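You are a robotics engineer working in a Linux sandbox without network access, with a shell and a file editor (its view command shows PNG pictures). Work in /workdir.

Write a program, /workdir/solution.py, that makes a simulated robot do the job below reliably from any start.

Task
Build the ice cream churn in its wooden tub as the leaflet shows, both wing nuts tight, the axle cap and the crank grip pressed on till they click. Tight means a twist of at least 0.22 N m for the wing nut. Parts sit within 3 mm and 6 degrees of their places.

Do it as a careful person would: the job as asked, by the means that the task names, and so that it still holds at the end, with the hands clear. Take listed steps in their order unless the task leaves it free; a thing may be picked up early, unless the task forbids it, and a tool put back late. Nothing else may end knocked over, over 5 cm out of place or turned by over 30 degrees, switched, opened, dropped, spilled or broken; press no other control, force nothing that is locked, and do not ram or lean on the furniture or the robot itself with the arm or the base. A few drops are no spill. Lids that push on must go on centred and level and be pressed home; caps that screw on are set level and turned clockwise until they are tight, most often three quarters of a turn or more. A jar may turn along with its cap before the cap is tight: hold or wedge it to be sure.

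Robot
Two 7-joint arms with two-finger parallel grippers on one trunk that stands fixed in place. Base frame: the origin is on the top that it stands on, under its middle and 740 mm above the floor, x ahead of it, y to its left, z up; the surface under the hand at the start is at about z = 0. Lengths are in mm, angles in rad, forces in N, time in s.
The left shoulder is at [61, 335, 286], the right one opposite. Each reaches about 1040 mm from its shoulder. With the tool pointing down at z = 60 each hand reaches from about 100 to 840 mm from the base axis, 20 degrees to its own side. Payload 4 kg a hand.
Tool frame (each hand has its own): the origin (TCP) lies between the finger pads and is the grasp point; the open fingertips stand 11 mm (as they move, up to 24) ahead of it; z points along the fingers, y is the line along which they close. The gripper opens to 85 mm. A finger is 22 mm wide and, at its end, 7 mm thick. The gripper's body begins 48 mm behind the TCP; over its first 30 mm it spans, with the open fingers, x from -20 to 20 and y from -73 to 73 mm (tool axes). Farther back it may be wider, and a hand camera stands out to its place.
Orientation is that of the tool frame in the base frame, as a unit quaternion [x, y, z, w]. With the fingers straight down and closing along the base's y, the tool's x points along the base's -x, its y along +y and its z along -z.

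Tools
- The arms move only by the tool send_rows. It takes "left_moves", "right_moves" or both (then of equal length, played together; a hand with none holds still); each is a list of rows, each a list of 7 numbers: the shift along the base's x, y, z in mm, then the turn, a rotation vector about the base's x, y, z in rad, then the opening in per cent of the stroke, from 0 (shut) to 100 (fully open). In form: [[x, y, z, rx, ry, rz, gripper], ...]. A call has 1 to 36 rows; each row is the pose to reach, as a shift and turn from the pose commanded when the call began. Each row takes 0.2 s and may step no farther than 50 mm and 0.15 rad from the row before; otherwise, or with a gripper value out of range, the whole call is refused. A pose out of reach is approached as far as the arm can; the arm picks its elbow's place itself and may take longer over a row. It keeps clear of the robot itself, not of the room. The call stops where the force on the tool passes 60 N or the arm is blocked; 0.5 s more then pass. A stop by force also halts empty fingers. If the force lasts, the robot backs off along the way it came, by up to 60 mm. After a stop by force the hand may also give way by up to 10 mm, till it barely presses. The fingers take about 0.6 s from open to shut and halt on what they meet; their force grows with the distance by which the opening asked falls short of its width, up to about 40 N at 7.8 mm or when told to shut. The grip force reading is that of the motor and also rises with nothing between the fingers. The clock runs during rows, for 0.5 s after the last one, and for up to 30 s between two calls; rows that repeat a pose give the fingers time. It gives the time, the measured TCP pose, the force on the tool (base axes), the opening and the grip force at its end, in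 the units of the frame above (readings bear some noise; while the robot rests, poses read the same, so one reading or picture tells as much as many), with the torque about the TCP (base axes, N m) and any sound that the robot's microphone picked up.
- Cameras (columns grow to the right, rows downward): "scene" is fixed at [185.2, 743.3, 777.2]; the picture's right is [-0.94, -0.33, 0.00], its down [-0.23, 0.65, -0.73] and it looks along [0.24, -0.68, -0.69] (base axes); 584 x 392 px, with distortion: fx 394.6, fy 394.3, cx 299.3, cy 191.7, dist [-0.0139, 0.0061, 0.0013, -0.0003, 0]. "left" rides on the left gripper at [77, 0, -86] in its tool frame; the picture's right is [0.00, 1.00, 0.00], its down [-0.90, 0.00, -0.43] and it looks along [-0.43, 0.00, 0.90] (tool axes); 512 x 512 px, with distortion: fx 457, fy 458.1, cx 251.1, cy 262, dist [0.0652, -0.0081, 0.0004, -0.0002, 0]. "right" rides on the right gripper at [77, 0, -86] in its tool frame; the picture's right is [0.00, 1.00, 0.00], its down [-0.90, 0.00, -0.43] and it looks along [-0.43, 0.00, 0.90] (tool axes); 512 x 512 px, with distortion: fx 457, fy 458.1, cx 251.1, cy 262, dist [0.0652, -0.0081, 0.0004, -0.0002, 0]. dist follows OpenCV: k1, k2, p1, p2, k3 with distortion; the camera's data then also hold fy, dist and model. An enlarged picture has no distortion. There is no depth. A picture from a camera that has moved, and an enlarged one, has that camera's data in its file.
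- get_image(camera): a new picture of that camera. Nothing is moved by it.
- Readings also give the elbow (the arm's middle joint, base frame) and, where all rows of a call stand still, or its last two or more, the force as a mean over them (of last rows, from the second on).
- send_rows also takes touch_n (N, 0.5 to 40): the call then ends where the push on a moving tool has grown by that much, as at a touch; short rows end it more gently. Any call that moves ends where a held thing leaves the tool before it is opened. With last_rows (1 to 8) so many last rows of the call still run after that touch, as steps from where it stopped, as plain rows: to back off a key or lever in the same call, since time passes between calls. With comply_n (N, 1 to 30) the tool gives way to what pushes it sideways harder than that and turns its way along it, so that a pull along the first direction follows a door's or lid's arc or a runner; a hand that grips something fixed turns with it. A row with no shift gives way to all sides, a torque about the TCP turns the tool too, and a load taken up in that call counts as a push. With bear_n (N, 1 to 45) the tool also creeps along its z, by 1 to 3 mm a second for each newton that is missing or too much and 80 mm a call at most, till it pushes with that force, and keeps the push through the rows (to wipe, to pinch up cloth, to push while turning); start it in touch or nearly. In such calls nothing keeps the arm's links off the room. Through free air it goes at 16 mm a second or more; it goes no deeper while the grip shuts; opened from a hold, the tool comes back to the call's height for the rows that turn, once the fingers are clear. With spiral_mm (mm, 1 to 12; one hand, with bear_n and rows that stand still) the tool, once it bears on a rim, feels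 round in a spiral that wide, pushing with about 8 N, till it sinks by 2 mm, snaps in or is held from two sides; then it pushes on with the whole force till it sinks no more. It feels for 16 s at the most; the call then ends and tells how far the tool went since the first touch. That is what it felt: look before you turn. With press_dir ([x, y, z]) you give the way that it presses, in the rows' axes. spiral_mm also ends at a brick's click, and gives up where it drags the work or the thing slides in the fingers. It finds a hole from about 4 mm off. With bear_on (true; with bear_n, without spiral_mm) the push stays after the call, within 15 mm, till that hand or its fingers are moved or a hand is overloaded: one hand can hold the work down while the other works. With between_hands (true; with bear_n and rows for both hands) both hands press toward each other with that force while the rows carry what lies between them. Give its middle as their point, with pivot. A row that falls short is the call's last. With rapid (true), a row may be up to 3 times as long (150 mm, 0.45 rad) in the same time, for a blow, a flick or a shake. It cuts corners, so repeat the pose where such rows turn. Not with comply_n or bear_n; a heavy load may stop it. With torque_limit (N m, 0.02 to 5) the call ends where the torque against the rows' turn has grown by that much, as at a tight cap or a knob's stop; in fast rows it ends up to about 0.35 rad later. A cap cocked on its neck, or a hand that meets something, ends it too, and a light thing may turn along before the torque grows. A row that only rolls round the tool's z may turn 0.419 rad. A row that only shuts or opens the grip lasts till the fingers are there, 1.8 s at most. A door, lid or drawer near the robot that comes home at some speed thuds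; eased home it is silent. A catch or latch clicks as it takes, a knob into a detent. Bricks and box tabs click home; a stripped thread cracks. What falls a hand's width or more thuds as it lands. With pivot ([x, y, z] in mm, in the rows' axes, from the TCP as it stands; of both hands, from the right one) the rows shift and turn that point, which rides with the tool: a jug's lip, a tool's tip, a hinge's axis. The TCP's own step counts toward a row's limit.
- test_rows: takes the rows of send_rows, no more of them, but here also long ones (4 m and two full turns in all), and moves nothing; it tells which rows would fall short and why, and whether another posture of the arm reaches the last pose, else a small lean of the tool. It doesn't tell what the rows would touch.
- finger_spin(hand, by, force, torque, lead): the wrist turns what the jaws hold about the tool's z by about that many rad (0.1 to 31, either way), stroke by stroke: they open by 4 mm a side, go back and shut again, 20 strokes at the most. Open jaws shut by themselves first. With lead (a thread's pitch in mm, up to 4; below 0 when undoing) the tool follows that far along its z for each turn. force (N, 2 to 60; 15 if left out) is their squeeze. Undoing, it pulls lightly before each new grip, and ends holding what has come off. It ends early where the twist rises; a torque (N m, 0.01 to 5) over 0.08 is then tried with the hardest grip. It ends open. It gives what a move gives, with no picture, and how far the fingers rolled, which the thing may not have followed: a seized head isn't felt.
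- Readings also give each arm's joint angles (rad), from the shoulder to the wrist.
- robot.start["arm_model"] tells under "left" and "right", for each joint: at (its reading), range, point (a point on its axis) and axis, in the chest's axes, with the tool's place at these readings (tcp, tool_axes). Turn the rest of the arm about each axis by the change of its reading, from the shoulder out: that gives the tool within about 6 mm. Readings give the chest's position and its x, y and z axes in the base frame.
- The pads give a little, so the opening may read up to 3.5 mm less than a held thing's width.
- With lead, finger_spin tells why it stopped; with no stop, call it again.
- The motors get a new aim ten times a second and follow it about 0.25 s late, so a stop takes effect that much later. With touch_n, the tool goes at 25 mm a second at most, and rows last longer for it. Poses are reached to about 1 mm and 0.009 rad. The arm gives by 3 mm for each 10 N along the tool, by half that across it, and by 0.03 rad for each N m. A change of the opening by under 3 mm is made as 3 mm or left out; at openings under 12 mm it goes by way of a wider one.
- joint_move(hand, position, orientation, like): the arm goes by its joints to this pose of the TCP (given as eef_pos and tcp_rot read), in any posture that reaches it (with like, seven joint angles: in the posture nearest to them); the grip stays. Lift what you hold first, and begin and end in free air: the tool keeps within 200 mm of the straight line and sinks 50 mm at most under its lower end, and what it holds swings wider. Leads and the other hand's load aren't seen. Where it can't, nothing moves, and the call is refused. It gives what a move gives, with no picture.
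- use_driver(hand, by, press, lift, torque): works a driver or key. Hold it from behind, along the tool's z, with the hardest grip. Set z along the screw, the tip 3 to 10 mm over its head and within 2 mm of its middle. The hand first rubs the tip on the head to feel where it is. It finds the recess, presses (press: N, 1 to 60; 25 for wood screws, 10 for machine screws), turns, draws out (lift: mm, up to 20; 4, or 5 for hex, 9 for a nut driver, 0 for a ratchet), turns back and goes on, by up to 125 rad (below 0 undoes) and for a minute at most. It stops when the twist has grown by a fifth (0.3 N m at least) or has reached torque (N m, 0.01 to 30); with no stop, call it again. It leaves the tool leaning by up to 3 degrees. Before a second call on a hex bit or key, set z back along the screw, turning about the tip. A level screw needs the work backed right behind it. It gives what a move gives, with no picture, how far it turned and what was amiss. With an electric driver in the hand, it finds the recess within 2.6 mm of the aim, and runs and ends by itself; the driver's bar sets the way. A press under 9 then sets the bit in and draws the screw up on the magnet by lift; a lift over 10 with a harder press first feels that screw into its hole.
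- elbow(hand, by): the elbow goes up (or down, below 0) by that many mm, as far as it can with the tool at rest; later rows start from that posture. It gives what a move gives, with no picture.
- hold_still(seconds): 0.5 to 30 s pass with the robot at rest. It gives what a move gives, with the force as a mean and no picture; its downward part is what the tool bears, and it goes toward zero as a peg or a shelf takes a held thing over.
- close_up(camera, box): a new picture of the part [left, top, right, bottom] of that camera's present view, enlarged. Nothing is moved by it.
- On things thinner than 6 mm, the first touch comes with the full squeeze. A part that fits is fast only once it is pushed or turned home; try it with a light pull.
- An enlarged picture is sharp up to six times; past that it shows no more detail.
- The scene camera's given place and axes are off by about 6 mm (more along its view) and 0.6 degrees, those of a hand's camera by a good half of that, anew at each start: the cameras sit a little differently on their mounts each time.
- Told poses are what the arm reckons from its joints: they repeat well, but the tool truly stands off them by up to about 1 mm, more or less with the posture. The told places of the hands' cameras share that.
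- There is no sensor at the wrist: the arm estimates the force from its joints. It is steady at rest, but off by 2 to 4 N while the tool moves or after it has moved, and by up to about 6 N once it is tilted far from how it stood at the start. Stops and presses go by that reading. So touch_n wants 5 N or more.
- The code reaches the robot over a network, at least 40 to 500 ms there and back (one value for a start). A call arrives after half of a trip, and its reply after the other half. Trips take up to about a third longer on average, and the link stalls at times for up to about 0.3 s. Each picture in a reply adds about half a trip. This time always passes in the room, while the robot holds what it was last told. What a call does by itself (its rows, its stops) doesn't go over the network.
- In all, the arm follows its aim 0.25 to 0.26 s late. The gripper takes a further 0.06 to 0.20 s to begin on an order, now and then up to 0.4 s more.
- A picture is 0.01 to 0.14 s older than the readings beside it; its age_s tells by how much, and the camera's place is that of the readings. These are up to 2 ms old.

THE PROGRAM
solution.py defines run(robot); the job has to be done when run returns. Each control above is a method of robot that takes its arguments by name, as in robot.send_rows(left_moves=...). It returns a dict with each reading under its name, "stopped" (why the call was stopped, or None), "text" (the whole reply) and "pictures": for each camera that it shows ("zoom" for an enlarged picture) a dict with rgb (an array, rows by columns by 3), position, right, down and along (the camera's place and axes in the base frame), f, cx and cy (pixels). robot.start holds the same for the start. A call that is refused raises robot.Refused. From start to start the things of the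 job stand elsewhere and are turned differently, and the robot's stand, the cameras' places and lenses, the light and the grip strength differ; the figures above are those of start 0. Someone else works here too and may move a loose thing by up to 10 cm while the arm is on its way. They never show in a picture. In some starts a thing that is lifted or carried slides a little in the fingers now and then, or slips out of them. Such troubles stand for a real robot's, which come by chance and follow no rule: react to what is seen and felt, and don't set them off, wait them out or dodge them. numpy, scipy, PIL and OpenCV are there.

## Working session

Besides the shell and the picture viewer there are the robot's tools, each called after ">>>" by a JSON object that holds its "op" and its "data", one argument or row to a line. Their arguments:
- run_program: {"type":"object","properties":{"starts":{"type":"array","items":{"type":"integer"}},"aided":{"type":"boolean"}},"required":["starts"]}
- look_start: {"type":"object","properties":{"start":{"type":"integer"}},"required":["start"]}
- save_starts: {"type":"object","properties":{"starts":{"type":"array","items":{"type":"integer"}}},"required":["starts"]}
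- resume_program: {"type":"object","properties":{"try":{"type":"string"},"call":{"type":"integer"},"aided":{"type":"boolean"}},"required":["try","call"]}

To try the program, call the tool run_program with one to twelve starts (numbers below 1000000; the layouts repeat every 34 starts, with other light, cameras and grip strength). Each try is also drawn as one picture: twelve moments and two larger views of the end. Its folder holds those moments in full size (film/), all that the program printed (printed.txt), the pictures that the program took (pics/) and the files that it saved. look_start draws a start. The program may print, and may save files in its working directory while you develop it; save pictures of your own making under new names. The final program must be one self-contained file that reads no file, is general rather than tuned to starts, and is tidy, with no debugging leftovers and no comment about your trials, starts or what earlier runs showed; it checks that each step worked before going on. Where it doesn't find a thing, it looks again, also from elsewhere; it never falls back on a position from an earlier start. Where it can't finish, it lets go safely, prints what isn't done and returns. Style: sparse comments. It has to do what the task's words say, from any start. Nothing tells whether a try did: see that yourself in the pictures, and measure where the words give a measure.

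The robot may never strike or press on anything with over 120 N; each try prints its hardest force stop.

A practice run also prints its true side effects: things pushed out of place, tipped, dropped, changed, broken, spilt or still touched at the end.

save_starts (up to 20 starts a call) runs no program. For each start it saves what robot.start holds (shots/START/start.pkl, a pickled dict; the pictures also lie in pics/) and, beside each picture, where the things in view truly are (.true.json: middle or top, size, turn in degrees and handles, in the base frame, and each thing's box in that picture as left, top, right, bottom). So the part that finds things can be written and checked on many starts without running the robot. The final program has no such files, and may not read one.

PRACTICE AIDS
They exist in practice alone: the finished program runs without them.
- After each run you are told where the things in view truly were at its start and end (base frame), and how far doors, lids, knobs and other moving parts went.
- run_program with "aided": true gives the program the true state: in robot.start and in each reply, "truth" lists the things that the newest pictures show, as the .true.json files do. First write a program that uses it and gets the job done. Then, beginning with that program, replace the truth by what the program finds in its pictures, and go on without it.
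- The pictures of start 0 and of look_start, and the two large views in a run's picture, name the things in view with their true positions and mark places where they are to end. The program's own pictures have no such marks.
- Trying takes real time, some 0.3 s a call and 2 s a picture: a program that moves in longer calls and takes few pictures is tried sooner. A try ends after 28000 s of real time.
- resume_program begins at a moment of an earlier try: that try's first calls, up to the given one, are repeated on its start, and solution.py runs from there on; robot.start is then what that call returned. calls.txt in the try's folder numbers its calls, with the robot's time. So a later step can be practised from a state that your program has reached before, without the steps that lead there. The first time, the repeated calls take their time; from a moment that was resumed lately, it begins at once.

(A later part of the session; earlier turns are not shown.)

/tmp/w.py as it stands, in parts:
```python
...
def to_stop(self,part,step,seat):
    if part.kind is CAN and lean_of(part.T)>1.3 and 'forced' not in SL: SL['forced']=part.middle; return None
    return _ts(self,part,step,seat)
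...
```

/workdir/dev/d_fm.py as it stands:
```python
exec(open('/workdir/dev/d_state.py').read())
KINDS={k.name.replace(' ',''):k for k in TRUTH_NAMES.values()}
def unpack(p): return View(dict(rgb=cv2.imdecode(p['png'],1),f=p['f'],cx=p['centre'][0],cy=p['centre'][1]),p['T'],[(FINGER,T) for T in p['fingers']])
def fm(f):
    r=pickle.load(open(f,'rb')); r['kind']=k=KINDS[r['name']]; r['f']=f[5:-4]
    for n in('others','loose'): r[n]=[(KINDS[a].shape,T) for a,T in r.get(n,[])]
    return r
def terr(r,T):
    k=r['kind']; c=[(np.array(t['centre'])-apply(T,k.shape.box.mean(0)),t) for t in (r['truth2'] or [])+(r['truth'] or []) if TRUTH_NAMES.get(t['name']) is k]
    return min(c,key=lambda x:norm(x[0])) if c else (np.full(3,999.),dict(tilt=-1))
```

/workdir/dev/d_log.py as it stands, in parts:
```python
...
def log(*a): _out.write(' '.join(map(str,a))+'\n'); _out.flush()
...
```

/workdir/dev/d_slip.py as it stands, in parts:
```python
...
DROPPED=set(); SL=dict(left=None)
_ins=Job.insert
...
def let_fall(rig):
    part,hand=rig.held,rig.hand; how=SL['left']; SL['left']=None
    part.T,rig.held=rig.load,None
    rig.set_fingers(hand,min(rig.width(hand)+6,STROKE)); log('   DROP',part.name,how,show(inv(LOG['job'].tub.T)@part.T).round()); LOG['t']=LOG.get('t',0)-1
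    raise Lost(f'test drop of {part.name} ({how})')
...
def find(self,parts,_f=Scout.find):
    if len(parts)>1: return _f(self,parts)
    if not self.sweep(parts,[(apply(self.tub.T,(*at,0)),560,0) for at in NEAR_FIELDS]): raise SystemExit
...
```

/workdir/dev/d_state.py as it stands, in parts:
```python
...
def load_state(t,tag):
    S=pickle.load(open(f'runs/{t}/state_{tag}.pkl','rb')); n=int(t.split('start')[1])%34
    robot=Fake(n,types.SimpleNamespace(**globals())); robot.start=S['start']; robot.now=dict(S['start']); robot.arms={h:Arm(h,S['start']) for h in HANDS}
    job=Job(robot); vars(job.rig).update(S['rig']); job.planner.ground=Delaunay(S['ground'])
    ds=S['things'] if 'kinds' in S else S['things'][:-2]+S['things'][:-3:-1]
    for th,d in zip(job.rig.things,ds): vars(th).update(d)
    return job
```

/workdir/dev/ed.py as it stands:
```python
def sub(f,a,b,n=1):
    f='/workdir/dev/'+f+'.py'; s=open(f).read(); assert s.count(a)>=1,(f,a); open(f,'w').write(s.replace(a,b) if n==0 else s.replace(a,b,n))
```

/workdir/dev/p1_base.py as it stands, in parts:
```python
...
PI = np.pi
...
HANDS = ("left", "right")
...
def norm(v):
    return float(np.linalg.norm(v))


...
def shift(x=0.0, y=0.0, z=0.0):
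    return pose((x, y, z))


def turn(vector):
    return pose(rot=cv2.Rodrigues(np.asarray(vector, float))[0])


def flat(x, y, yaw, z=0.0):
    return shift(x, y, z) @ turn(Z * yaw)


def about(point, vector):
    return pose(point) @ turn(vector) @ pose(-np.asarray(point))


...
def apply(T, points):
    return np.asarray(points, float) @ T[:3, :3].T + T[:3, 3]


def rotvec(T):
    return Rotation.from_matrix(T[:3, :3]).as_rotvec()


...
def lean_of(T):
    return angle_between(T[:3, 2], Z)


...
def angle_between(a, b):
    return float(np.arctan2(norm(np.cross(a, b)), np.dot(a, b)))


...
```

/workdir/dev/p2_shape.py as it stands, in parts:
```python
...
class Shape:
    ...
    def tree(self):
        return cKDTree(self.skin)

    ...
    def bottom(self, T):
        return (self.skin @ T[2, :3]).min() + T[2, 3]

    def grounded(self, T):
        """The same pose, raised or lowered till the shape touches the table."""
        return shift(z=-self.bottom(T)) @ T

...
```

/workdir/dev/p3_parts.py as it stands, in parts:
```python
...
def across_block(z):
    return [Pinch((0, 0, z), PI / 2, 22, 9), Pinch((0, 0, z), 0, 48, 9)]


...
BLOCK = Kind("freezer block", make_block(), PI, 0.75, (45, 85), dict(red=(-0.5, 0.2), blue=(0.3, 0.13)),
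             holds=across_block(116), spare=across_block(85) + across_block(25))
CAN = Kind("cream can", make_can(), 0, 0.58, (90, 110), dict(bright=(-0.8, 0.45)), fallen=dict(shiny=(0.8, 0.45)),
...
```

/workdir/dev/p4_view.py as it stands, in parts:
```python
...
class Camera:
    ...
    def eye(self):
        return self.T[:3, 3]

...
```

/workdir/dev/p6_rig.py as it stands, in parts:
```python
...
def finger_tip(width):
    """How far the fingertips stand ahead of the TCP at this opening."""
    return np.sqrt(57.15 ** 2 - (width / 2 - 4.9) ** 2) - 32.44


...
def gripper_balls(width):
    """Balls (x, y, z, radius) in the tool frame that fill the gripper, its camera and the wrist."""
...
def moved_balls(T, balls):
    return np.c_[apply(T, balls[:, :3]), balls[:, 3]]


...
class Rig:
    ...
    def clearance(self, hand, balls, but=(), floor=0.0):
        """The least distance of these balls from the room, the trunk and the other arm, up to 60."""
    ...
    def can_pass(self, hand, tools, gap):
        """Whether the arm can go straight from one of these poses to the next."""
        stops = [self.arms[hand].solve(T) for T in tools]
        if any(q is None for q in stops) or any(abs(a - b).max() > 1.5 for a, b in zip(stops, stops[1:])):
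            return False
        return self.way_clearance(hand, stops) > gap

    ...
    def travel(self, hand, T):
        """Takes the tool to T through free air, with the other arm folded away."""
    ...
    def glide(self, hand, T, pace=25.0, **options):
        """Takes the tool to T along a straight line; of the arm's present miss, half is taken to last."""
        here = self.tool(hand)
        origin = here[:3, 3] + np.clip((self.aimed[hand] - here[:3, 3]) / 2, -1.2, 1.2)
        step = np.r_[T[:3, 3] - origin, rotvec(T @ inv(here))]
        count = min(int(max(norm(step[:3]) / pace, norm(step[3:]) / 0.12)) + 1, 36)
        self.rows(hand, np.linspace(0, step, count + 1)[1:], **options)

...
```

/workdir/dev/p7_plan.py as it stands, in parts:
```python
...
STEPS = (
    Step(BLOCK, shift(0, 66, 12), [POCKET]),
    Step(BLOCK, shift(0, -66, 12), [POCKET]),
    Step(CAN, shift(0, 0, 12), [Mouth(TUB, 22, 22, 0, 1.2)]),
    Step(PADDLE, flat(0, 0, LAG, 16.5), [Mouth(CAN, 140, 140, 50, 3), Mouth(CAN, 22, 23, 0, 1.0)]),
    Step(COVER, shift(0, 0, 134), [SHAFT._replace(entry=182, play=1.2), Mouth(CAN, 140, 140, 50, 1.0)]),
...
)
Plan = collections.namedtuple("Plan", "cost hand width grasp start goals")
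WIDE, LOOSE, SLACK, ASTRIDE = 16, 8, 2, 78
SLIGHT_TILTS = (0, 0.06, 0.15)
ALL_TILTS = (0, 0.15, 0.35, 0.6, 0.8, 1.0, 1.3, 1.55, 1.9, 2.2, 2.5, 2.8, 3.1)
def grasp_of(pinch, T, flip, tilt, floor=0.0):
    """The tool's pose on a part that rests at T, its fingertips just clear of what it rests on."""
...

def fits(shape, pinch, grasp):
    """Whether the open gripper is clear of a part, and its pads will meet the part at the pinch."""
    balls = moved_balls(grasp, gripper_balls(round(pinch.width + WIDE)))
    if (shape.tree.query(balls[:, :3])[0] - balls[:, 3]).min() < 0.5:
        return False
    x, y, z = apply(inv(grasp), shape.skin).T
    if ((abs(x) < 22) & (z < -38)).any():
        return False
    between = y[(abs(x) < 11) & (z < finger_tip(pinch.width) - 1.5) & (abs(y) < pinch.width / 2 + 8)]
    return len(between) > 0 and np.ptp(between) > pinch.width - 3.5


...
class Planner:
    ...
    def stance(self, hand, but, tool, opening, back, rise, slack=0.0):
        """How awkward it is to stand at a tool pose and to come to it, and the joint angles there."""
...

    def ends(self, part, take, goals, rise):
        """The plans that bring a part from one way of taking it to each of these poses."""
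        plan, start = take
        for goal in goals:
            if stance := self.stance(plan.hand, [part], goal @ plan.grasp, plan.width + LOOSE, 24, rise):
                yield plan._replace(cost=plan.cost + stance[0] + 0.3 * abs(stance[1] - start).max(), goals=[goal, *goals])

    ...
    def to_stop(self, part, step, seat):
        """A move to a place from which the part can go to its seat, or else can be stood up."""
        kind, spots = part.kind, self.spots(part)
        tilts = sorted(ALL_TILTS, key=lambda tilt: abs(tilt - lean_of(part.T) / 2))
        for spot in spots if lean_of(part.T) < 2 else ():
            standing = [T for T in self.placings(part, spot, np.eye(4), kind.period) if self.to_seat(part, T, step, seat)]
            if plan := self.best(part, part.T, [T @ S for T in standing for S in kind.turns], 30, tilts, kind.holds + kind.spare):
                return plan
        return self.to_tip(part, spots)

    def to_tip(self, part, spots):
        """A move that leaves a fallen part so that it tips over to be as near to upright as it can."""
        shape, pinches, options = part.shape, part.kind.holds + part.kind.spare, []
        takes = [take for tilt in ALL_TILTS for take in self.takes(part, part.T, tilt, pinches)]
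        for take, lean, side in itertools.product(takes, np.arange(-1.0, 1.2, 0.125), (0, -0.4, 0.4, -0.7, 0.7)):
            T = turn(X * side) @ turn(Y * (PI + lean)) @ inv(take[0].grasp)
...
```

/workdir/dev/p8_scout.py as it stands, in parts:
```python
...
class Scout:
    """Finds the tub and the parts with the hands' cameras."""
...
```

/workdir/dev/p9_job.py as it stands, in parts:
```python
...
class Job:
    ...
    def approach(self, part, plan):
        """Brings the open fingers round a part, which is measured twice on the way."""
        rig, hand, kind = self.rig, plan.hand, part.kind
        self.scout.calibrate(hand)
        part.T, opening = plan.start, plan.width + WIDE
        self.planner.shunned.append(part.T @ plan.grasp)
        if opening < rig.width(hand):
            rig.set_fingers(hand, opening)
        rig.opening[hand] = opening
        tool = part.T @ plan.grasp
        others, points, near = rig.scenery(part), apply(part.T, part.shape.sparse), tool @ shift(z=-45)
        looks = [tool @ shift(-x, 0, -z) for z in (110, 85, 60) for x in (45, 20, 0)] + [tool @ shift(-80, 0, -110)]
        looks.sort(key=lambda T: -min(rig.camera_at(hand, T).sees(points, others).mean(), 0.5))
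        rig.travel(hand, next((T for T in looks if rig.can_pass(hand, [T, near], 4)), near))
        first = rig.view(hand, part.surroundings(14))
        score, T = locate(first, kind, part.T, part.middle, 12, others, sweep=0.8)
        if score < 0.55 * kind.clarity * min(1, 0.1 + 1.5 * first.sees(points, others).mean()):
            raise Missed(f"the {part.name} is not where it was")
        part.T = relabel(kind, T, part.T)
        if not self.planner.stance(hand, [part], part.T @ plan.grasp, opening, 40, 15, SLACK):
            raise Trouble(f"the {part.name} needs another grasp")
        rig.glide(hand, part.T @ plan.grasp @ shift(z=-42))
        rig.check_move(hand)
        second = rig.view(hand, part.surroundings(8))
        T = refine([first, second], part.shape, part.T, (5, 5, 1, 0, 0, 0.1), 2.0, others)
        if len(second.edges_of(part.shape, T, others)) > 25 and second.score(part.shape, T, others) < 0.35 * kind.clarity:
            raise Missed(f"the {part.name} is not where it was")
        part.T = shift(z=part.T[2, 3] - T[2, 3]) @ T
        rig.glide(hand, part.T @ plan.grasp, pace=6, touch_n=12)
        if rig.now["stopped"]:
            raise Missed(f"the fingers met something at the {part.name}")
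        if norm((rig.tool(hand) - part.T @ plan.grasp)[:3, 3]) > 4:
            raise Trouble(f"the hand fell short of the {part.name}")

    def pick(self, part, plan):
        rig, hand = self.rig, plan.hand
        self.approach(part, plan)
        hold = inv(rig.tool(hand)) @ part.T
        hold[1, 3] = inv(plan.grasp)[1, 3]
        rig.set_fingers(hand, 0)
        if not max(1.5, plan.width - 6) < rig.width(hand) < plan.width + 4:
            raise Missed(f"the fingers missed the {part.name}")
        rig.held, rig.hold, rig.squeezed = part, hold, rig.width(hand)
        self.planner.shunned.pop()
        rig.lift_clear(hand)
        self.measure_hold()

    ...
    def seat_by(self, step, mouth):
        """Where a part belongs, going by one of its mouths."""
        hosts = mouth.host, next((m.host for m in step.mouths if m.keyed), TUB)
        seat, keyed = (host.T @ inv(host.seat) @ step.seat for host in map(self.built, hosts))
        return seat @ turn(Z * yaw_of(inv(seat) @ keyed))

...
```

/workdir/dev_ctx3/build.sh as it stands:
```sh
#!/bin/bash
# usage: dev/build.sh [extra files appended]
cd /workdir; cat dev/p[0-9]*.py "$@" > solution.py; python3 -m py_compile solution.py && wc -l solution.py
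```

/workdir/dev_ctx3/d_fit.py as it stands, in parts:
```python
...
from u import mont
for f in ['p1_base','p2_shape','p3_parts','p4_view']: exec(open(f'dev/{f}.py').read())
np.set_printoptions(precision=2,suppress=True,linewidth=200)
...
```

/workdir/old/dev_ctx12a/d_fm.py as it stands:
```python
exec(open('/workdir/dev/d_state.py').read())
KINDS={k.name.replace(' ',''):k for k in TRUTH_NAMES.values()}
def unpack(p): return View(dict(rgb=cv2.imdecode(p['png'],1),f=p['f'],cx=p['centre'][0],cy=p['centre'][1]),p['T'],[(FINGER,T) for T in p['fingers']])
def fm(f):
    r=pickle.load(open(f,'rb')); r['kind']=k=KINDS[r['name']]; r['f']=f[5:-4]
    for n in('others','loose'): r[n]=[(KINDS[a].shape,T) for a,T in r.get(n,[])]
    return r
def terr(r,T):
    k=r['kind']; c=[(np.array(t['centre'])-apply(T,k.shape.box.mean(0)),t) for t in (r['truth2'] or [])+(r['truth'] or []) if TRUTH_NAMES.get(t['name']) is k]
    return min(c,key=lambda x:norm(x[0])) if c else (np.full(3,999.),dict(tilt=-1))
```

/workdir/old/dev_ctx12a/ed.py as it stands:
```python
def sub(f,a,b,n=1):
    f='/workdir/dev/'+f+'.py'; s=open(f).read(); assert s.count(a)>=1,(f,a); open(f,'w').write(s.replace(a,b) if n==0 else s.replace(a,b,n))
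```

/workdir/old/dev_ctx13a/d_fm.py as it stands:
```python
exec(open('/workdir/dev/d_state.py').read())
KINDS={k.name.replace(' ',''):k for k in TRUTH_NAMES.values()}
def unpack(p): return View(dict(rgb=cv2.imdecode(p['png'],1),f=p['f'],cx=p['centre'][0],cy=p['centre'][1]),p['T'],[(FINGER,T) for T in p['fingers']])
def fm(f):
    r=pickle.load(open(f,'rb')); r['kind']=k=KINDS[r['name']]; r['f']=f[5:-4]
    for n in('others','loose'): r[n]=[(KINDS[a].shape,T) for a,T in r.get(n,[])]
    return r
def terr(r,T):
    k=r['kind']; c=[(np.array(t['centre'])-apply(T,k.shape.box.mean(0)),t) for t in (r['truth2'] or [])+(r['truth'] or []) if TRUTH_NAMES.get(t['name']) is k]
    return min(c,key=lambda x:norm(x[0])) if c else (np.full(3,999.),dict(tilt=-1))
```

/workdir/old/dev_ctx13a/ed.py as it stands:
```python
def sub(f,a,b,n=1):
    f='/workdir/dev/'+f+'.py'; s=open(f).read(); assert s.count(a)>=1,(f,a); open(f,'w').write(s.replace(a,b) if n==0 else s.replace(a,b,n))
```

```bash
cd /workdir/dev; cat > /tmp/e.py <<'E'
from ed import sub
sub('p3_parts','''spare=across_block(85) + across_block(25))''','''spare=[pinch for z in (85, 25, 100, 70, 55, 40) for pinch in across_block(z)])''')
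sub('p7_plan','''Plan = collections.namedtuple("Plan", "cost hand width grasp start goals")
WIDE, LOOSE, SLACK, ASTRIDE = 16, 8, 2, 78
''','''WIDE, SNUG, LOOSE, SLACK, ASTRIDE = 16, 10, 8, 2, 78
# The fingers open by extra more than the width; skew is how the part will shift as they shut on it.
Plan = collections.namedtuple("Plan", "cost hand width grasp start goals extra slack skew", defaults=[WIDE, SLACK, np.eye(4)])
''')
sub('p7_plan','''def fits(shape, pinch, grasp):
    """Whether the open gripper is clear of a part, and its pads will meet the part at the pinch."""
    balls = moved_balls(grasp, gripper_balls(round(pinch.width + WIDE)))
    if (shape.tree.query(balls[:, :3])[0] - balls[:, 3]).min() < 0.5:
        return False
''','''def spacing(shape, balls):
    return (shape.tree.query(balls[:, :3])[0] - balls[:, 3]).min()


def fits(shape, pinch, grasp):
    """Whether the open gripper is clear of a part, and its pads will meet the part at the pinch."""
    if spacing(shape, moved_balls(grasp, gripper_balls(round(pinch.width + WIDE)))) < 0.5:
        return False
''')
sub('p7_plan','''    def ends(self, part, take, goals, rise):''','''    def snug_takes(self, part):
        """The best ways to take a part from a tight place, with the fingers less open, askew and close to things."""
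        rig, shape, random, options = self.rig, part.shape, np.random.default_rng(0), []
        ways = list(itertools.product(part.kind.holds + part.kind.spare, part.kind.turns, (0, PI)))
        for k in random.integers(len(ways), size=40000):
            pinch, S, flip = ways[k]
            T, askew = part.T @ S, random.uniform(-1, 1, 3) * (0.15, 0, 0.25)
            grasp = grasp_of(pinch, T, flip, random.uniform(-1, 1) * min(pinch.steepest, 2.2), shape.bottom(T))
            skew = grasp @ about(Z * (finger_tip(pinch.width) - 8), askew) @ inv(grasp)
            if (T @ skew @ grasp)[2, 2] < -0.6 and fits(shape, pinch, grasp):
                balls = moved_balls(skew @ grasp, gripper_balls(round(pinch.width + SNUG)))
                if spacing(shape, balls) > 1.2:
                    merit = min(rig.clearance(rig.hand, moved_balls(T, balls), [part], -60), 6) - 8 * norm(askew)
                    options.append((merit, Plan(-6 * merit, None, pinch.width, grasp, T, [], SNUG, 3 * SLACK, skew)))
        for (_, plan), hand in itertools.product(sorted(options, key=lambda option: -option[0])[:25], HANDS):
            if stance := self.stance(hand, [part], plan.start @ plan.skew @ plan.grasp, plan.width + SNUG, 45, 30, 2 * SLACK):
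                yield plan._replace(cost=plan.cost + stance[0], hand=hand), stance[1]

    def ends(self, part, take, goals, rise):''')
sub('p7_plan','''        return self.to_tip(part, spots)

    def to_tip(self, part, spots):
        """A move that leaves a fallen part so that it tips over to be as near to upright as it can."""
        shape, pinches, options = part.shape, part.kind.holds + part.kind.spare, []
        takes = [take for tilt in ALL_TILTS for take in self.takes(part, part.T, tilt, pinches)]
''','''        takes = [take for tilt in ALL_TILTS for take in self.takes(part, part.T, tilt, kind.holds + kind.spare)]
        return self.to_tip(part, spots, takes if takes or part.shape.bottom(part.T) < 6 else self.snug_takes(part))

    def to_tip(self, part, spots, takes):
        """A move that leaves a fallen part so that it tips over to be as near to upright as it can."""
        shape, options = part.shape, []
''')
sub('p9_job','''        part.T, opening = plan.start, plan.width + WIDE
        self.planner.shunned.append(part.T @ plan.grasp)
''','''        part.T, grasp, opening = plan.start, plan.skew @ plan.grasp, plan.width + plan.extra
        self.planner.shunned.append(part.T @ grasp)
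''')
sub('p9_job','''        tool = part.T @ plan.grasp
        others''','''        tool = part.T @ grasp
        others''')
sub('p9_job','''part.T @ plan.grasp, opening, 40, 15, SLACK):''','''part.T @ grasp, opening, 40, 15, plan.slack):''')
sub('p9_job','''rig.glide(hand, part.T @ plan.grasp @ shift(z=-42))''','''rig.glide(hand, part.T @ grasp @ shift(z=-42))''')
sub('p9_job','''rig.glide(hand, part.T @ plan.grasp, pace=6, touch_n=12)''','''rig.glide(hand, part.T @ grasp, pace=6, touch_n=12)''')
sub('p9_job','''(rig.tool(hand) - part.T @ plan.grasp)[:3, 3]) > 4''','''(rig.tool(hand) - part.T @ grasp)[:3, 3]) > 4''')
sub('p9_job','''hold = inv(rig.tool(hand)) @ part.T
        hold[1, 3]''','''hold = inv(rig.tool(hand)) @ part.T @ plan.skew
        hold[1, 3]''')
E
PYTHONPATH=. python3 /tmp/e.py; cd ..; cat > /tmp/a.py <<'E'
exec(open('/workdir/dev/d_fm.py').read())
r=fm('runs/043_start13/fm050.pkl'); job=load_state('043_start13',1); rig=job.rig
part=[p for p in job.scout.parts if p.kind is BLOCK and p.seat is None][0]
first=[p for p in job.scout.parts if p.kind is BLOCK and p.seat is not None][0]
tub=job.tub.T
def lie(yaw,x=0,y=0,edge=0,lean=PI/2,z=None):
    T=turn(Z*yaw)@turn(Y*lean)@turn(Z*(0 if edge else PI/2))@shift(z=-65)
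    T=BLOCK.shape.grounded(T); return tub@shift(x,y,23 if z is None else z)@T
cases=dict(real=r['F'],flat0=lie(0),flat0b=lie(0,10,-12),flat0c=lie(0,-8,15),flat3=lie(0.35),flat5=lie(-0.5),edge=lie(0,edge=1),edge3=lie(.4,5,-10,edge=1),wall=lie(0,15,0,lean=1.1,z=12),wall2=lie(.4,15,8,lean=1.1,z=12),pocket=lie(-PI/2,0,-15,lean=.9,z=12),onfirst=lie(PI/2,0,8,lean=.72,z=12))
step=STEPS[1]
for name,T in cases.items():
    part.T=T; t0=time.time()
    p=job.planner.to_stop(part,step,job.seat_by(step,step.mouths[0]))
    if p:
        tool=p.start@p.skew@p.grasp
        c=[rig.clearance(p.hand,moved_balls(tool@shift(z=-b),gripper_balls(p.width+p.extra)),[part],-60) for b in (0,15,30,45)]
        print(name,p.hand,p.width,p.extra,'skew',rotvec(p.skew).round(2),'clear',np.round(c,1),'tilt',round(np.degrees(angle_between(tool[:3,2],-Z))),'at',apply(p.grasp,Z*15).round(),'goal lean',round(np.degrees(lean_of(p.goals[0]))),round(time.time()-t0),flush=True)
    else: print(name,None,round(time.time()-t0),flush=True)
E
time python3 /tmp/a.py
```

```text
real left 48 10 skew [0.   0.01 0.08] clear [ 6.2  6.7 12.6 22.2] tilt 6 at [ 0. -2. 69.] goal lean 2 17
flat0 right 48 10 skew [-0.   -0.04  0.03] clear [-2.5 -0.3  3.7  5. ] tilt 2 at [-0. -3. 25.] goal lean 91 14
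flat0b None 14
flat0c left 48 10 skew [ 0.   -0.19  0.19] clear [-2.1  0.5  0.9  1.9] tilt 16 at [-0.  1. 24.] goal lean 92 15
flat3 left 48 10 skew [0.   0.24 0.09] clear [-0.8  2.5  7.4 10.8] tilt 12 at [-0. -1. 86.] goal lean 93 14
flat5 right 48 10 skew [-0.    0.21  0.01] clear [ 1.3  3.4  7.9 15.6] tilt 26 at [-0. -1. 38.] goal lean 7 15
edge right 22 10 skew [0.07 0.   0.03] clear [ 6.2 10.2 10.4 17. ] tilt 7 at [ -0.  -0. 116.] goal lean 90 14
edge3 left 22 10 skew [-0.14 -0.   -0.09] clear [ 5.6 12.1 16.6 21.7] tilt 21 at [-0. -0. 85.] goal lean 89 12
wall right 48 10 skew [0.   0.1  0.04] clear [ 5.7  6.3 12.1 17.7] tilt 5 at [-0.  2. 99.] goal lean 9 13
wall2 left 48 10 skew [-0.    0.2   0.17] clear [3.3 5.1 7.4 9. ] tilt 7 at [ 0. -2. 54.] goal lean 4 13
pocket left 48 16 skew [0. 0. 0.] clear [ 4.2  6.5 11.5 17.2] tilt 17 at [-0. -1. 83.] goal lean 0 1
onfirst right 48 16 skew [0. 0. 0.] clear [ 7.4  7.1  7.5 10.2] tilt 21 at [  0.  -1. 114.] goal lean 0 1
real	2m23.462s
user	2m22.799s
sys	0m0.152s
```

```bash
cd /workdir; cat dev/d_log.py dev/d_aid.py | cut -c1-220
```

```text
# ---- dev logging
import inspect, traceback
LOG=dict(n=0,job=None,truth={})
_out=open('log.txt','w')
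def log(*a): _out.write(' '.join(map(str,a))+'\n'); _out.flush()
def overlay(v,items,others=(),im=None):
    im=v.rgb.copy() if im is None else im
    for sh,T,col in items:
        rows=v.edges_of(sh,T,others); uv,n=v.trace(rows,T)
        for p in uv: cv2.circle(im,tuple(np.round(p*16).astype(int)),12,col,-1,cv2.LINE_AA,4)
    return im
def caller():
    f=sys._getframe(2)
    while f.f_code.co_name in('call','rows','glide','lower','set_fingers','_call','roll','check_move','<genexpr>'): f=f.f_back
    return f.f_code.co_name
import sys
def name_of(shape): return [k.name for k in TRUTH_NAMES.values() if k.shape.solids is shape.solids][0].replace(' ','')
def truth_of(shape,T):
    c=[(norm(np.array(t['centre'])-apply(T,k.shape.box.mean(0))),np.array(t['centre'])-apply(T,k.shape.box.mean(0)),t) for t in LOG.get('last',[]) for k in [TRUTH_NAMES.get(t['name'])] if k and k.shape.solids is shape.so
    if not c: return ''
    _,d,t=min(c,key=lambda x:x[0]); return f'true-est={d.round(1)} yaw={t["yaw"]} tilt={t["tilt"]}'
def pack(v): return dict(png=cv2.imencode('.jpg',v.rgb,[1,95])[1],f=v.f,centre=v.centre,T=v.T,fingers=[b[1] for b in v.blockers])
def record(who,views,shape,T,F,others,frame):
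    fr=pose(T[:3,3]) if frame is None else frame
    d=inv(fr)@F@inv(T)@fr; LOG['n']+=1
    v=views[-1]; name=name_of(shape)
    log(f'   [{LOG["n"]}] {who} {name} d={show(d).round(1)} sc={v.score(shape,T,others):.2f}>{v.score(shape,F,others):.2f}/{len(v.edges_of(shape,F,others))} at {show(F).round(1)}',truth_of(shape,F))
    cv2.imwrite(f'dbg{LOG["n"]:03d}_{who}_{name}.jpg',overlay(v,[(shape,F,(0,255,0))],others)[...,::-1])
    pickle.dump(dict(who=who,views=[pack(v) for v in views],T=T,F=F,name=name,frame=frame,truth=LOG.get('last'),others=[(name_of(s),P) for s,P in others]),open(f'dbg{LOG["n"]:03d}.pkl','wb'))
_refine=refine
def refine(views,shape,T,sigma,reach=3.0,others=(),frame=None):
    F=_refine(views,shape,T,sigma,reach,others,frame)
    f=sys._getframe(1); who=f.f_code.co_name
    if who not in ('search','locate','pinpoint','fit_hold','fitted','fit_anyhow','<listcomp>','<genexpr>'): record(who,views,shape,T,F,others,frame)
    return F
_fit_hold=fit_hold
def fit_hold(view,shape,T,frame):
    s,F=_fit_hold(view,shape,T,frame); record('measure_hold',[view],shape,T,F,(),frame); return s,F
_confirm=Scout.confirm
def confirm(self,part,poses):
    s,F=_confirm(self,part,poses); record('confirm',[LOG['view']],part.shape,poses[0],F,self.rig.scenery(),None); log(f'       rel={s/part.kind.clarity:.2f} of {len(poses)} lean={np.degrees(lean_of(F)):.0f}'); return s,F
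Scout.confirm=confirm
_view=Rig.view
def view(self,*a): LOG['view']=_view(self,*a); return LOG['view']
Rig.view=view
_locate=locate
def locate(view,kind,rest,centre,radius,others=(),**k):
    s,F=_locate(view,kind,rest,centre,radius,others,**k); who=sys._getframe(1).f_code.co_name
    if who=='approach': record('locate_'+who,[view],kind.shape,rest,F,others,None); log(f'       rel={s/kind.clarity:.2f}')
    return s,F
_pinpoint=pinpoint
def pinpoint(view,shape,T,point,yaws,others):
    s,F=_pinpoint(view,shape,T,point,yaws,others); record('pinpoint',[view],shape,T,F,others,pose(point)); return s,F
_note=Rig.note
def note(self,r):
    _note(self,r)
    if getattr(self,'things',None) is None or 'last' not in LOG: LOG['last']=r.get('truth',[])
Rig.note=note
_call=Rig.call
def call(self,name,**a):
    held=self.held
    try: return _call(self,name,**a)
    finally:
        r=self.now
        h=a.get('hand') or ('left' if 'left_moves' in a else 'right')
        if name!='joint_move' or r['stopped'] or held or r.get('heard'):
            opts={k:v for k,v in a.items() if not k.endswith('moves') and k!='hand'} if name!='joint_move' else 'J'
            last=np.round(a[h+'_moves'][-1],1)[[0,1,2,5]].tolist() if h+'_moves' in a else ''
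            part=f' part={self.load[:3,3].round(1)}' if held else f' tcp={self.tool(h)[:3,3].round(1)}'
            who=caller()
            tq=f' M={r[h+"_ft_torque"][2]} q={np.round(r[h+"_joint angles"],1)[[2,6]]}' if who in('tighten','feels_tight','start_thread') else ''
            log(f'{r["time"]:.0f} #{self.robot.n} {who} {h[0]} {last} {opts or ""}{part} F={r[h+"_wrist_force"]} w={r[h+"_grip_width"]}{tq} {(r["stopped"] or "").split(";")[0].split("): ")[-1]} {r.get("heard") or ""}')
Rig.call=call
_calibrate=calibrate
def calibrate(*a):
    m,T=_calibrate(*a); log('   calibrate',len(a[0]),show(m),show(T),truth_of(TUB.shape,T)); return m,T
_report=report
def report(t):
    LOG['t']=LOG.get('t',0)+1
    if LOG['t']>16: log('!! too many'); raise SystemExit
    _report(f'[{LOG["job"].rig.now["time"]:.0f}s] {t}'); log('!! TROUBLE',type(t).__name__,t,[f.name for f in traceback.extract_tb(t.__traceback__)][-4:])
_scan=Scout.scan
def scan(self,parts):
    t=time.process_time(); log('  scan',self.rig.hand,self.rig.tool(self.rig.hand)[:3,3].round(),len(parts)); _scan(self,parts)
    log('  scanned',round(time.process_time()-t,1),'s; missing',[p.name for p in parts if p.T is None])
Scout.scan=scan
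_pick=Job.pick
def pick(self,part,plan):
    log(f'  plan {part.name} {plan.hand} cost={plan.cost:.1f} w={plan.width} tilt={np.degrees(angle_between((plan.start@plan.grasp)[:3,2],-Z)):.0f}/{np.degrees(angle_between((plan.goals[0]@plan.grasp)[:3,2],-Z)):.0f} fro
    _pick(self,part,plan)
Job.pick=pick
def packl(v): return dict(pack(v),png=cv2.imencode('.png',v.rgb)[1])
_id=Scout.identify
def identify(self,part,views,centre,guesses):
    t=time.process_time(); who=sys._getframe(1).f_code.co_name
    ok=_id(self,part,views,centre,guesses); res=sorted(LOG['fa'],key=lambda f:-f[0]*(1+part.credit(f[2])/part.kind.clarity)); others=self.rig.scenery(part); LOG['n']+=1; T=res[0][2]
    log(f'   [{LOG["n"]}] identify/{who} {part.name} ok={ok} seed={centre.round()} rank={res[0][0]:.1f} rel={res[0][1]/part.kind.clarity:.2f} at {show(T).round(1)} lean={np.degrees(lean_of(T)):.0f}',truth_of(part.shape,T
    rows=[np.hstack([overlay(v,[(part.shape,T,(0,255,0))],others) for v in views])]
    mv=LOG.get('mv') if who=='search_churn' else None
    if mv: rows.append(np.hstack([np.uint8(v.rgb*(0.3+0.7*m[...,None])) for v,m in zip(*mv)]))
    cv2.imwrite(f'fm{LOG["n"]:03d}.jpg',np.vstack(rows)[...,::-1])
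    pickle.dump(dict(name=name_of(part.shape),who=who,views=mv and list(map(packl,mv[0])),masks=mv and [np.uint8(255*m) for m in mv[1]],close=list(map(packl,views)),seed=centre,guesses=list(guesses),last=part.last_seen,F
    return ok
Scout.identify=identify
_fa=fit_anyhow
def fit_anyhow(*a): LOG['fa']=_fa(*a); return LOG['fa']
_mp=marked_places
def marked_places(views,masks,*a):
    LOG['mv']=views,masks; res=list(_mp(views,masks,*a)); LOG['n']+=1; log(f'   [{LOG["n"]}] marked',np.round(res).tolist())
    cv2.imwrite(f'mk{LOG["n"]:03d}.jpg',np.hstack([np.uint8(v.rgb*(0.3+0.7*m[...,None])) for v,m in zip(views,masks)])[...,::-1]); return res
_bm=Scout.brightness_of_mouth
def brightness_of_mouth(self,can,T): r=_bm(self,can,T); log('   identify end',apply(T,128*Z).round(),round(float(r),2)); return r
Scout.brightness_of_mouth=brightness_of_mouth
_ev=evidence
def evidence(views,shape,T,others,*a):
    r=_ev(views,shape,T,others,*a)
    if sys._getframe(2).f_code.co_name=='review': log(f'   evidence {name_of(shape)} {r[0]/r[1]:.3f} n={r[1]}')
    return r
class Proxy:
    def __init__(s,robot,start=None,n=0): s.r=robot; s.start=start or robot.start; s.n=n; s.Refused=robot.Refused
    def __getattr__(s,name):
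        f=getattr(s.r,name)
        def g(**a):
            s.n+=1; r=f(**a)
            if name in('get_image','close_up') and r.get('truth') is not None: LOG['last']=r['truth']
            return r
        return g
def plain(v):
    return {k:plain(x) for k,x in v.items()} if isinstance(v,dict) else v
def save(job,tag):
    rig=job.rig; st=plain({k:v for k,v in rig.robot.start.items() if k!='text'})
    for p in st['pictures'].values(): p['rgb']=np.zeros(p['rgb'].shape[:2]+(0,),np.uint8)
    pickle.dump(dict(kinds=1,n=rig.robot.n,start=st,rig={k:getattr(rig,k) for k in('mount','opening','folded','wall','aimed','hand')},things=[{k:v for k,v in vars(t).items() if k not in('kind','shape')} for t in rig.thin
def restore(job,S):
    ds=S['things']
    if 'kinds' not in S: ds=ds[:-2]+ds[:-3:-1]
    for t,d in zip(job.rig.things,ds):
        vars(t).update(d)
        for s in STEPS:
            if s.kind is t.kind and t.seat is not None and np.allclose(t.seat,s.seat): t.seat=s.seat
def begin(robot):
    if 'STATE' in globals():
        import base64; S=pickle.loads(base64.b64decode(STATE))
        job=Job(Proxy(robot,S['start'],S['n'])); job.rig.note(robot.start); vars(job.rig).update(S['rig']); job.scout.calibrated=S['calibrated']; job.planner.ground=Delaunay(S['ground'])
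        restore(job,S)
        LOG['job']=job; return job,FIRST
    LOG['job']=Job(Proxy(robot)); return LOG['job'],None
_build=Job.build
def build(self,step):
    k=[s is step for s in STEPS].index(True); k=k if k>LOG.get('k',-1) else LOG['k']+1; LOG['k']=k
    save(self,k); log('==',k,step.kind.name); _build(self,step)
Job.build=build
_cf=Job.crank_forward
def crank_forward(self): save(self,14); log('== 14 crank'); _cf(self)
Job.crank_forward=crank_forward
def run(robot):
    job,first=begin(robot); left=list(STEPS[(first or 0):globals().get('LAST',14)])
    try:
        if first is None: job.prepare()
        else:
            for p in job.scout.parts: p.fast=p.seat is not None
            job.scout.memory=job.scout.overview()
        job.complete(left)
        print('done'); log('== 20 done')
    except Trouble as t: report(t); print('gave up',job.left_to_do()[:2])
    except Exception: print(traceback.format_exc()[-900:]); log(traceback.format_exc())
    job.stand_back(); log('cpu',time.process_time())

import pickle, time
np.set_printoptions(precision=2,suppress=True,linewidth=200)
TRUTH_NAMES={'freezer block':BLOCK,'cream can':CAN,'churn paddle':PADDLE,'clear churn cover':COVER,'churn bridge':BRIDGE,'brass bush':BUSH,'small gear':SMALL_GEAR,'large gear':LARGE_GEAR,'crank arm':CRANK,'wing nut':NUT,
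def truth_pose(t):
    k=TRUTH_NAMES[t['name']]; R=turn(Z*np.radians(t['yaw']))
    if k is GRIP and t['tilt']>45: R=R@turn(-Y*np.radians(t['tilt']))
    mid=k.shape.box.mean(0)
    if k is LEAFLET: mid=np.array([0,0,133])
    T=pose(t['centre'])@R@pose(-mid)
    if abs(t['foot_top_z'][0])<1 and t['tilt']<5: T[2,3]=0
    return k,T
def show(T): return np.r_[T[:3,3],np.degrees(rotvec(T))]
```

```bash
cd /workdir; cat > /tmp/w.py <<'E'

WHICH=(BLOCK,); RATE=1.0; LAST=2
Job.crank_forward=lambda self: None
Scout.find=find.__defaults__[0]
def insert(self,step,spin):
    if id(step) not in DROPPED:
        DROPPED.add(id(step)); rig=self.rig; part=rig.held; rng=SL.setdefault('rng',np.random.default_rng(int(abs(self.tub.T[0,3])*1000)))
        for _ in range(400):
            T=self.tub.T@flat(rng.uniform(-45,45),np.sign(step.seat[1,3])*rng.uniform(15,60),rng.uniform(-.5,.5),rng.uniform(120,170))@turn(np.r_[rng.uniform(-.12,.12,2),0])@spin
            if rig.can_pass(rig.hand,[shift(z=z)@T@inv(rig.hold) for z in (20,0)],8): break
        rig.travel(rig.hand,T@inv(rig.hold)); SL['left']='tub'; let_fall(rig)
    return _ins(self,step,spin)
Job.insert=insert
_pk=Job.pick
def pick(self,part,plan):
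    if plan.extra==SNUG: log('   identify: SNUG skew',rotvec(plan.skew).round(2),'clear',round(self.rig.clearance(plan.hand,moved_balls(plan.start@plan.skew@plan.grasp,gripper_balls(plan.width+SNUG)),[part],-60),1))
    _pk(self,part,plan)
Job.pick=pick
E
dev/build.sh dev/d_aid.py dev/d_log.py dev/d_slip.py /tmp/w.py
```

```text
2718 solution.py
```

>>> {"op": "run_program", "data": {
  "starts": [0,6,17,5],
  "aided": true
}}

```text
start 0: the program ran to its end; ended at 669 s after 309 calls; force stops 0; side effects: none; picture: runs/044_start0/film.png
truly, at the start (base frame, mm): freezer block middle [344.0, 179.0, 66.0], turned -44.0 degrees; freezer block middle [521.0, 70.0, 66.0], turned 139.0 degrees; cream can middle [574.0, 232.0, 64.0], turned 108.0 degrees; churn paddle middle [353.0, -324.0, 86.0], turned 41.0 degrees; clear churn cover middle [497.0, 381.0, 11.0], turned -126.0 degrees; churn bridge middle [397.0, -189.0, 26.0], turned -164.0 degrees; brass bush middle [310.0, 238.0, 9.0], turned 68.0 degrees; small gear middle [160.0, 89.0, 5.0], turned -150.0 degrees; large gear middle [124.0, -125.0, 11.0], turned 83.0 degrees; crank arm middle [670.0, -255.0, 15.0], turned -89.0 degrees; wing nut middle [412.0, 230.0, 9.0], turned -136.0 degrees; wing nut middle [551.0, -16.0, 9.0], turned 139.0 degrees; axle cap middle [165.0, -213.0, 8.0], turned -150.0 degrees; wooden crank grip middle [259.0, -310.0, 12.0], turned -33.0 degrees; churn tub middle [345.0, 0.0, 90.0], turned -90.0 degrees; leaflet middle [749.0, 36.0, 133.0], turned -90.0 degrees
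truly, at the end (base frame, mm): freezer block middle [412.0, 0.0, 78.0], turned 90.0 degrees; freezer block middle [278.0, 0.0, 78.0], turned -90.0 degrees; cream can middle [574.0, 232.0, 64.0], turned 108.0 degrees; churn paddle middle [353.0, -324.0, 86.0], turned 41.0 degrees; clear churn cover middle [497.0, 381.0, 11.0], turned -126.0 degrees; churn bridge middle [397.0, -189.0, 26.0], turned -164.0 degrees; brass bush middle [310.0, 238.0, 9.0], turned 68.0 degrees; small gear middle [160.0, 89.0, 5.0], turned -150.0 degrees; large gear middle [124.0, -125.0, 11.0], turned 83.0 degrees; crank arm middle [670.0, -255.0, 15.0], turned -89.0 degrees; wing nut middle [412.0, 230.0, 9.0], turned -136.0 degrees; wing nut middle [551.0, -16.0, 9.0], turned 139.0 degrees; axle cap middle [165.0, -213.0, 8.0], turned -150.0 degrees; wooden crank grip middle [259.0, -310.0, 12.0], turned -33.0 degrees
Trouble: [400s] the fingers missed the freezer block.
done

start 6: the program ran to its end; ended at 969 s after 404 calls; force stops 0; side effects: none; picture: runs/044_start6/film.png
truly, at the start (base frame, mm): freezer block middle [105.0, 149.0, 66.0], turned -179.0 degrees; freezer block middle [161.0, 219.0, 66.0], turned 80.0 degrees; cream can middle [214.0, -44.0, 64.0], turned -56.0 degrees; churn paddle middle [511.0, -97.0, 86.0], turned 5.0 degrees; clear churn cover middle [81.0, -120.0, 11.0], turned -54.0 degrees; churn bridge middle [672.0, -337.0, 26.0], turned -68.0 degrees; brass bush middle [319.0, 107.0, 9.0], turned -148.0 degrees; small gear middle [194.0, -266.0, 5.0], turned 165.0 degrees; large gear middle [574.0, -475.0, 11.0], turned -14.0 degrees; crank arm middle [328.0, -477.0, 15.0], turned -140.0 degrees; wing nut middle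 [157.0, 93.0, 9.0], turned 102.0 degrees; axle cap middle [315.0, -585.0, 8.0], turned 90.0 degrees; wooden crank grip middle [491.0, -400.0, 12.0], turned -31.0 degrees; leaflet middle [548.0, 123.0, 133.0], turned -43.0 degrees; churn tub middle [350.0, -216.0, 90.0], turned -45.0 degrees
truly, at the end (base frame, mm): freezer block middle [396.0, -170.0, 78.0], turned 135.0 degrees; freezer block middle [303.0, -262.0, 78.0], turned 135.0 degrees; cream can middle [214.0, -44.0, 64.0], turned -56.0 degrees; churn paddle middle [511.0, -97.0, 86.0], turned 5.0 degrees; clear churn cover middle [81.0, -120.0, 11.0], turned -54.0 degrees; churn bridge middle [672.0, -337.0, 26.0], turned -68.0 degrees; brass bush middle [319.0, 107.0, 9.0], turned -148.0 degrees; small gear middle [194.0, -266.0, 5.0], turned 165.0 degrees; large gear middle [574.0, -475.0, 11.0], turned -14.0 degrees; crank arm middle [328.0, -477.0, 15.0], turned -140.0 degrees; wing nut middle [157.0, 93.0, 9.0], turned 102.0 degrees; axle cap middle [315.0, -585.0, 8.0], turned 90.0 degrees; wooden crank grip middle [491.0, -400.0, 12.0], turned -31.0 degrees
Trouble: [608s] something is under the freezer block.
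Trouble: [637s] something is under the freezer block.
Trouble: [652s] something is under the freezer block.
Trouble: [680s] something is under the freezer block.
Trouble: [774s] the freezer block does not sit right.
Trouble: [839s] the freezer block left the fingers.
FAILED freezer block
done

start 17: the program ran to its end; ended at 555 s after 230 calls; force stops 0; side effects: none; picture: runs/044_start17/film.png
truly, at the start (base frame, mm): freezer block middle [317.0, 245.0, 66.0], turned -97.0 degrees; freezer block middle [178.0, 84.0, 66.0], turned 131.0 degrees; cream can middle [530.0, -337.0, 64.0], turned 167.0 degrees; churn paddle middle [671.0, 160.0, 86.0], turned 89.0 degrees; clear churn cover middle [481.0, 129.0, 11.0], turned -121.0 degrees; churn bridge middle [916.0, 66.0, 26.0], turned 28.0 degrees; brass bush middle [273.0, -62.0, 9.0], turned -83.0 degrees; small gear middle [547.0, -211.0, 5.0], turned 55.0 degrees; large gear middle [985.0, -88.0, 11.0], turned 39.0 degrees; crank arm middle [872.0, -75.0, 15.0], turned -88.0 degrees; wing nut middle [650.0, 77.0, 9.0], turned 27.0 degrees; wing nut middle [723.0, -212.0, 9.0], turned -121.0 degrees; axle cap middle [668.0, -224.0, 8.0], turned -52.0 degrees; wooden crank grip middle [744.0, -339.0, 12.0], turned -116.0 degrees; churn tub middle [600.0, -55.0, 90.0], turned 0.0 degrees; leaflet middle [619.0, 334.0, 133.0], turned -1.0 degrees
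truly, at the end (base frame, mm): freezer block middle [559.0, -75.0, 38.0], turned 104.0 degrees; freezer block middle [588.0, -47.0, 50.0], turned -99.0 degrees; cream can middle [530.0, -337.0, 64.0], turned 167.0 degrees; churn paddle middle [671.0, 160.0, 86.0], turned 89.0 degrees; clear churn cover middle [481.0, 129.0, 11.0], turned -121.0 degrees; churn bridge middle [916.0, 66.0, 26.0], turned 28.0 degrees; brass bush middle [273.0, -62.0, 9.0], turned -83.0 degrees; small gear middle [547.0, -211.0, 5.0], turned 55.0 degrees; large gear middle [985.0, -88.0, 11.0], turned 39.0 degrees; crank arm middle [872.0, -75.0, 15.0], turned -88.0 degrees; wing nut middle [650.0, 77.0, 9.0], turned 27.0 degrees; wing nut middle [723.0, -212.0, 9.0], turned -121.0 degrees; axle cap middle [668.0, -224.0, 8.0], turned -52.0 degrees; wooden crank grip middle [744.0, -339.0, 12.0], turned -116.0 degrees
Trouble: [185s] the freezer block can't be taken from where it is.
Trouble: [242s] the freezer block can't be taken from where it is.
Trouble: [298s] the freezer block can't be taken from where it is.
FAILED freezer block
Trouble: [395s] the freezer block can't be taken from where it is.
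Trouble: [452s] the freezer block can't be taken from where it is.
Trouble: [509s] the freezer block can't be taken from where it is.
FAILED freezer block
done

start 5: the program ran to its end; ended at 568 s after 262 calls; force stops 0; side effects: none; picture: runs/044_start5/film.png
truly, at the start (base frame, mm): freezer block middle [764.0, -225.0, 66.0], turned -178.0 degrees; freezer block middle [564.0, -219.0, 66.0], turned -25.0 degrees; cream can middle [792.0, -67.0, 64.0], turned 174.0 degrees; churn paddle middle [354.0, -15.0, 86.0], turned -175.0 degrees; clear churn cover middle [950.0, 63.0, 11.0], turned -130.0 degrees; churn bridge middle [242.0, -236.0, 26.0], turned -175.0 degrees; brass bush middle [681.0, -167.0, 9.0], turned -169.0 degrees; small gear middle [741.0, 44.0, 5.0], turned 50.0 degrees; large gear middle [237.0, 52.0, 11.0], turned -147.0 degrees; crank arm middle [240.0, 248.0, 15.0], turned 117.0 degrees; wing nut middle [693.0, -227.0, 9.0], turned 88.0 degrees; wing nut middle [227.0, -135.0, 9.0], turned -104.0 degrees; axle cap middle [353.0, 66.0, 8.0], turned -121.0 degrees; wooden crank grip middle [133.0, -12.0, 12.0], turned -100.0 degrees; churn tub middle [550.0, 5.0, 90.0], turned -180.0 degrees; leaflet middle [578.0, -384.0, 133.0], turned 179.0 degrees
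truly, at the end (base frame, mm): freezer block middle [569.0, 0.0, 37.0], turned -83.0 degrees; freezer block middle [551.0, 70.0, 78.0], turned 0.0 degrees; cream can middle [792.0, -67.0, 64.0], turned 174.0 degrees; churn paddle middle [354.0, -15.0, 86.0], turned -175.0 degrees; clear churn cover middle [950.0, 63.0, 11.0], turned -130.0 degrees; churn bridge middle [242.0, -236.0, 26.0], turned -175.0 degrees; brass bush middle [681.0, -167.0, 9.0], turned -169.0 degrees; small gear middle [741.0, 44.0, 5.0], turned 50.0 degrees; large gear middle [237.0, 52.0, 11.0], turned -147.0 degrees; crank arm middle [240.0, 248.0, 15.0], turned 117.0 degrees; wing nut middle [227.0, -135.0, 9.0], turned -104.0 degrees; axle cap middle [353.0, 66.0, 8.0], turned -121.0 degrees; wooden crank grip middle [133.0, -12.0, 12.0], turned -100.0 degrees
Trouble: [158s] the freezer block can't be taken from where it is.
Trouble: [211s] the freezer block can't be taken from where it is.
Trouble: [265s] the freezer block can't be taken from where it is.
FAILED freezer block
Trouble: [400s] there is no place for the freezer block.
done
```

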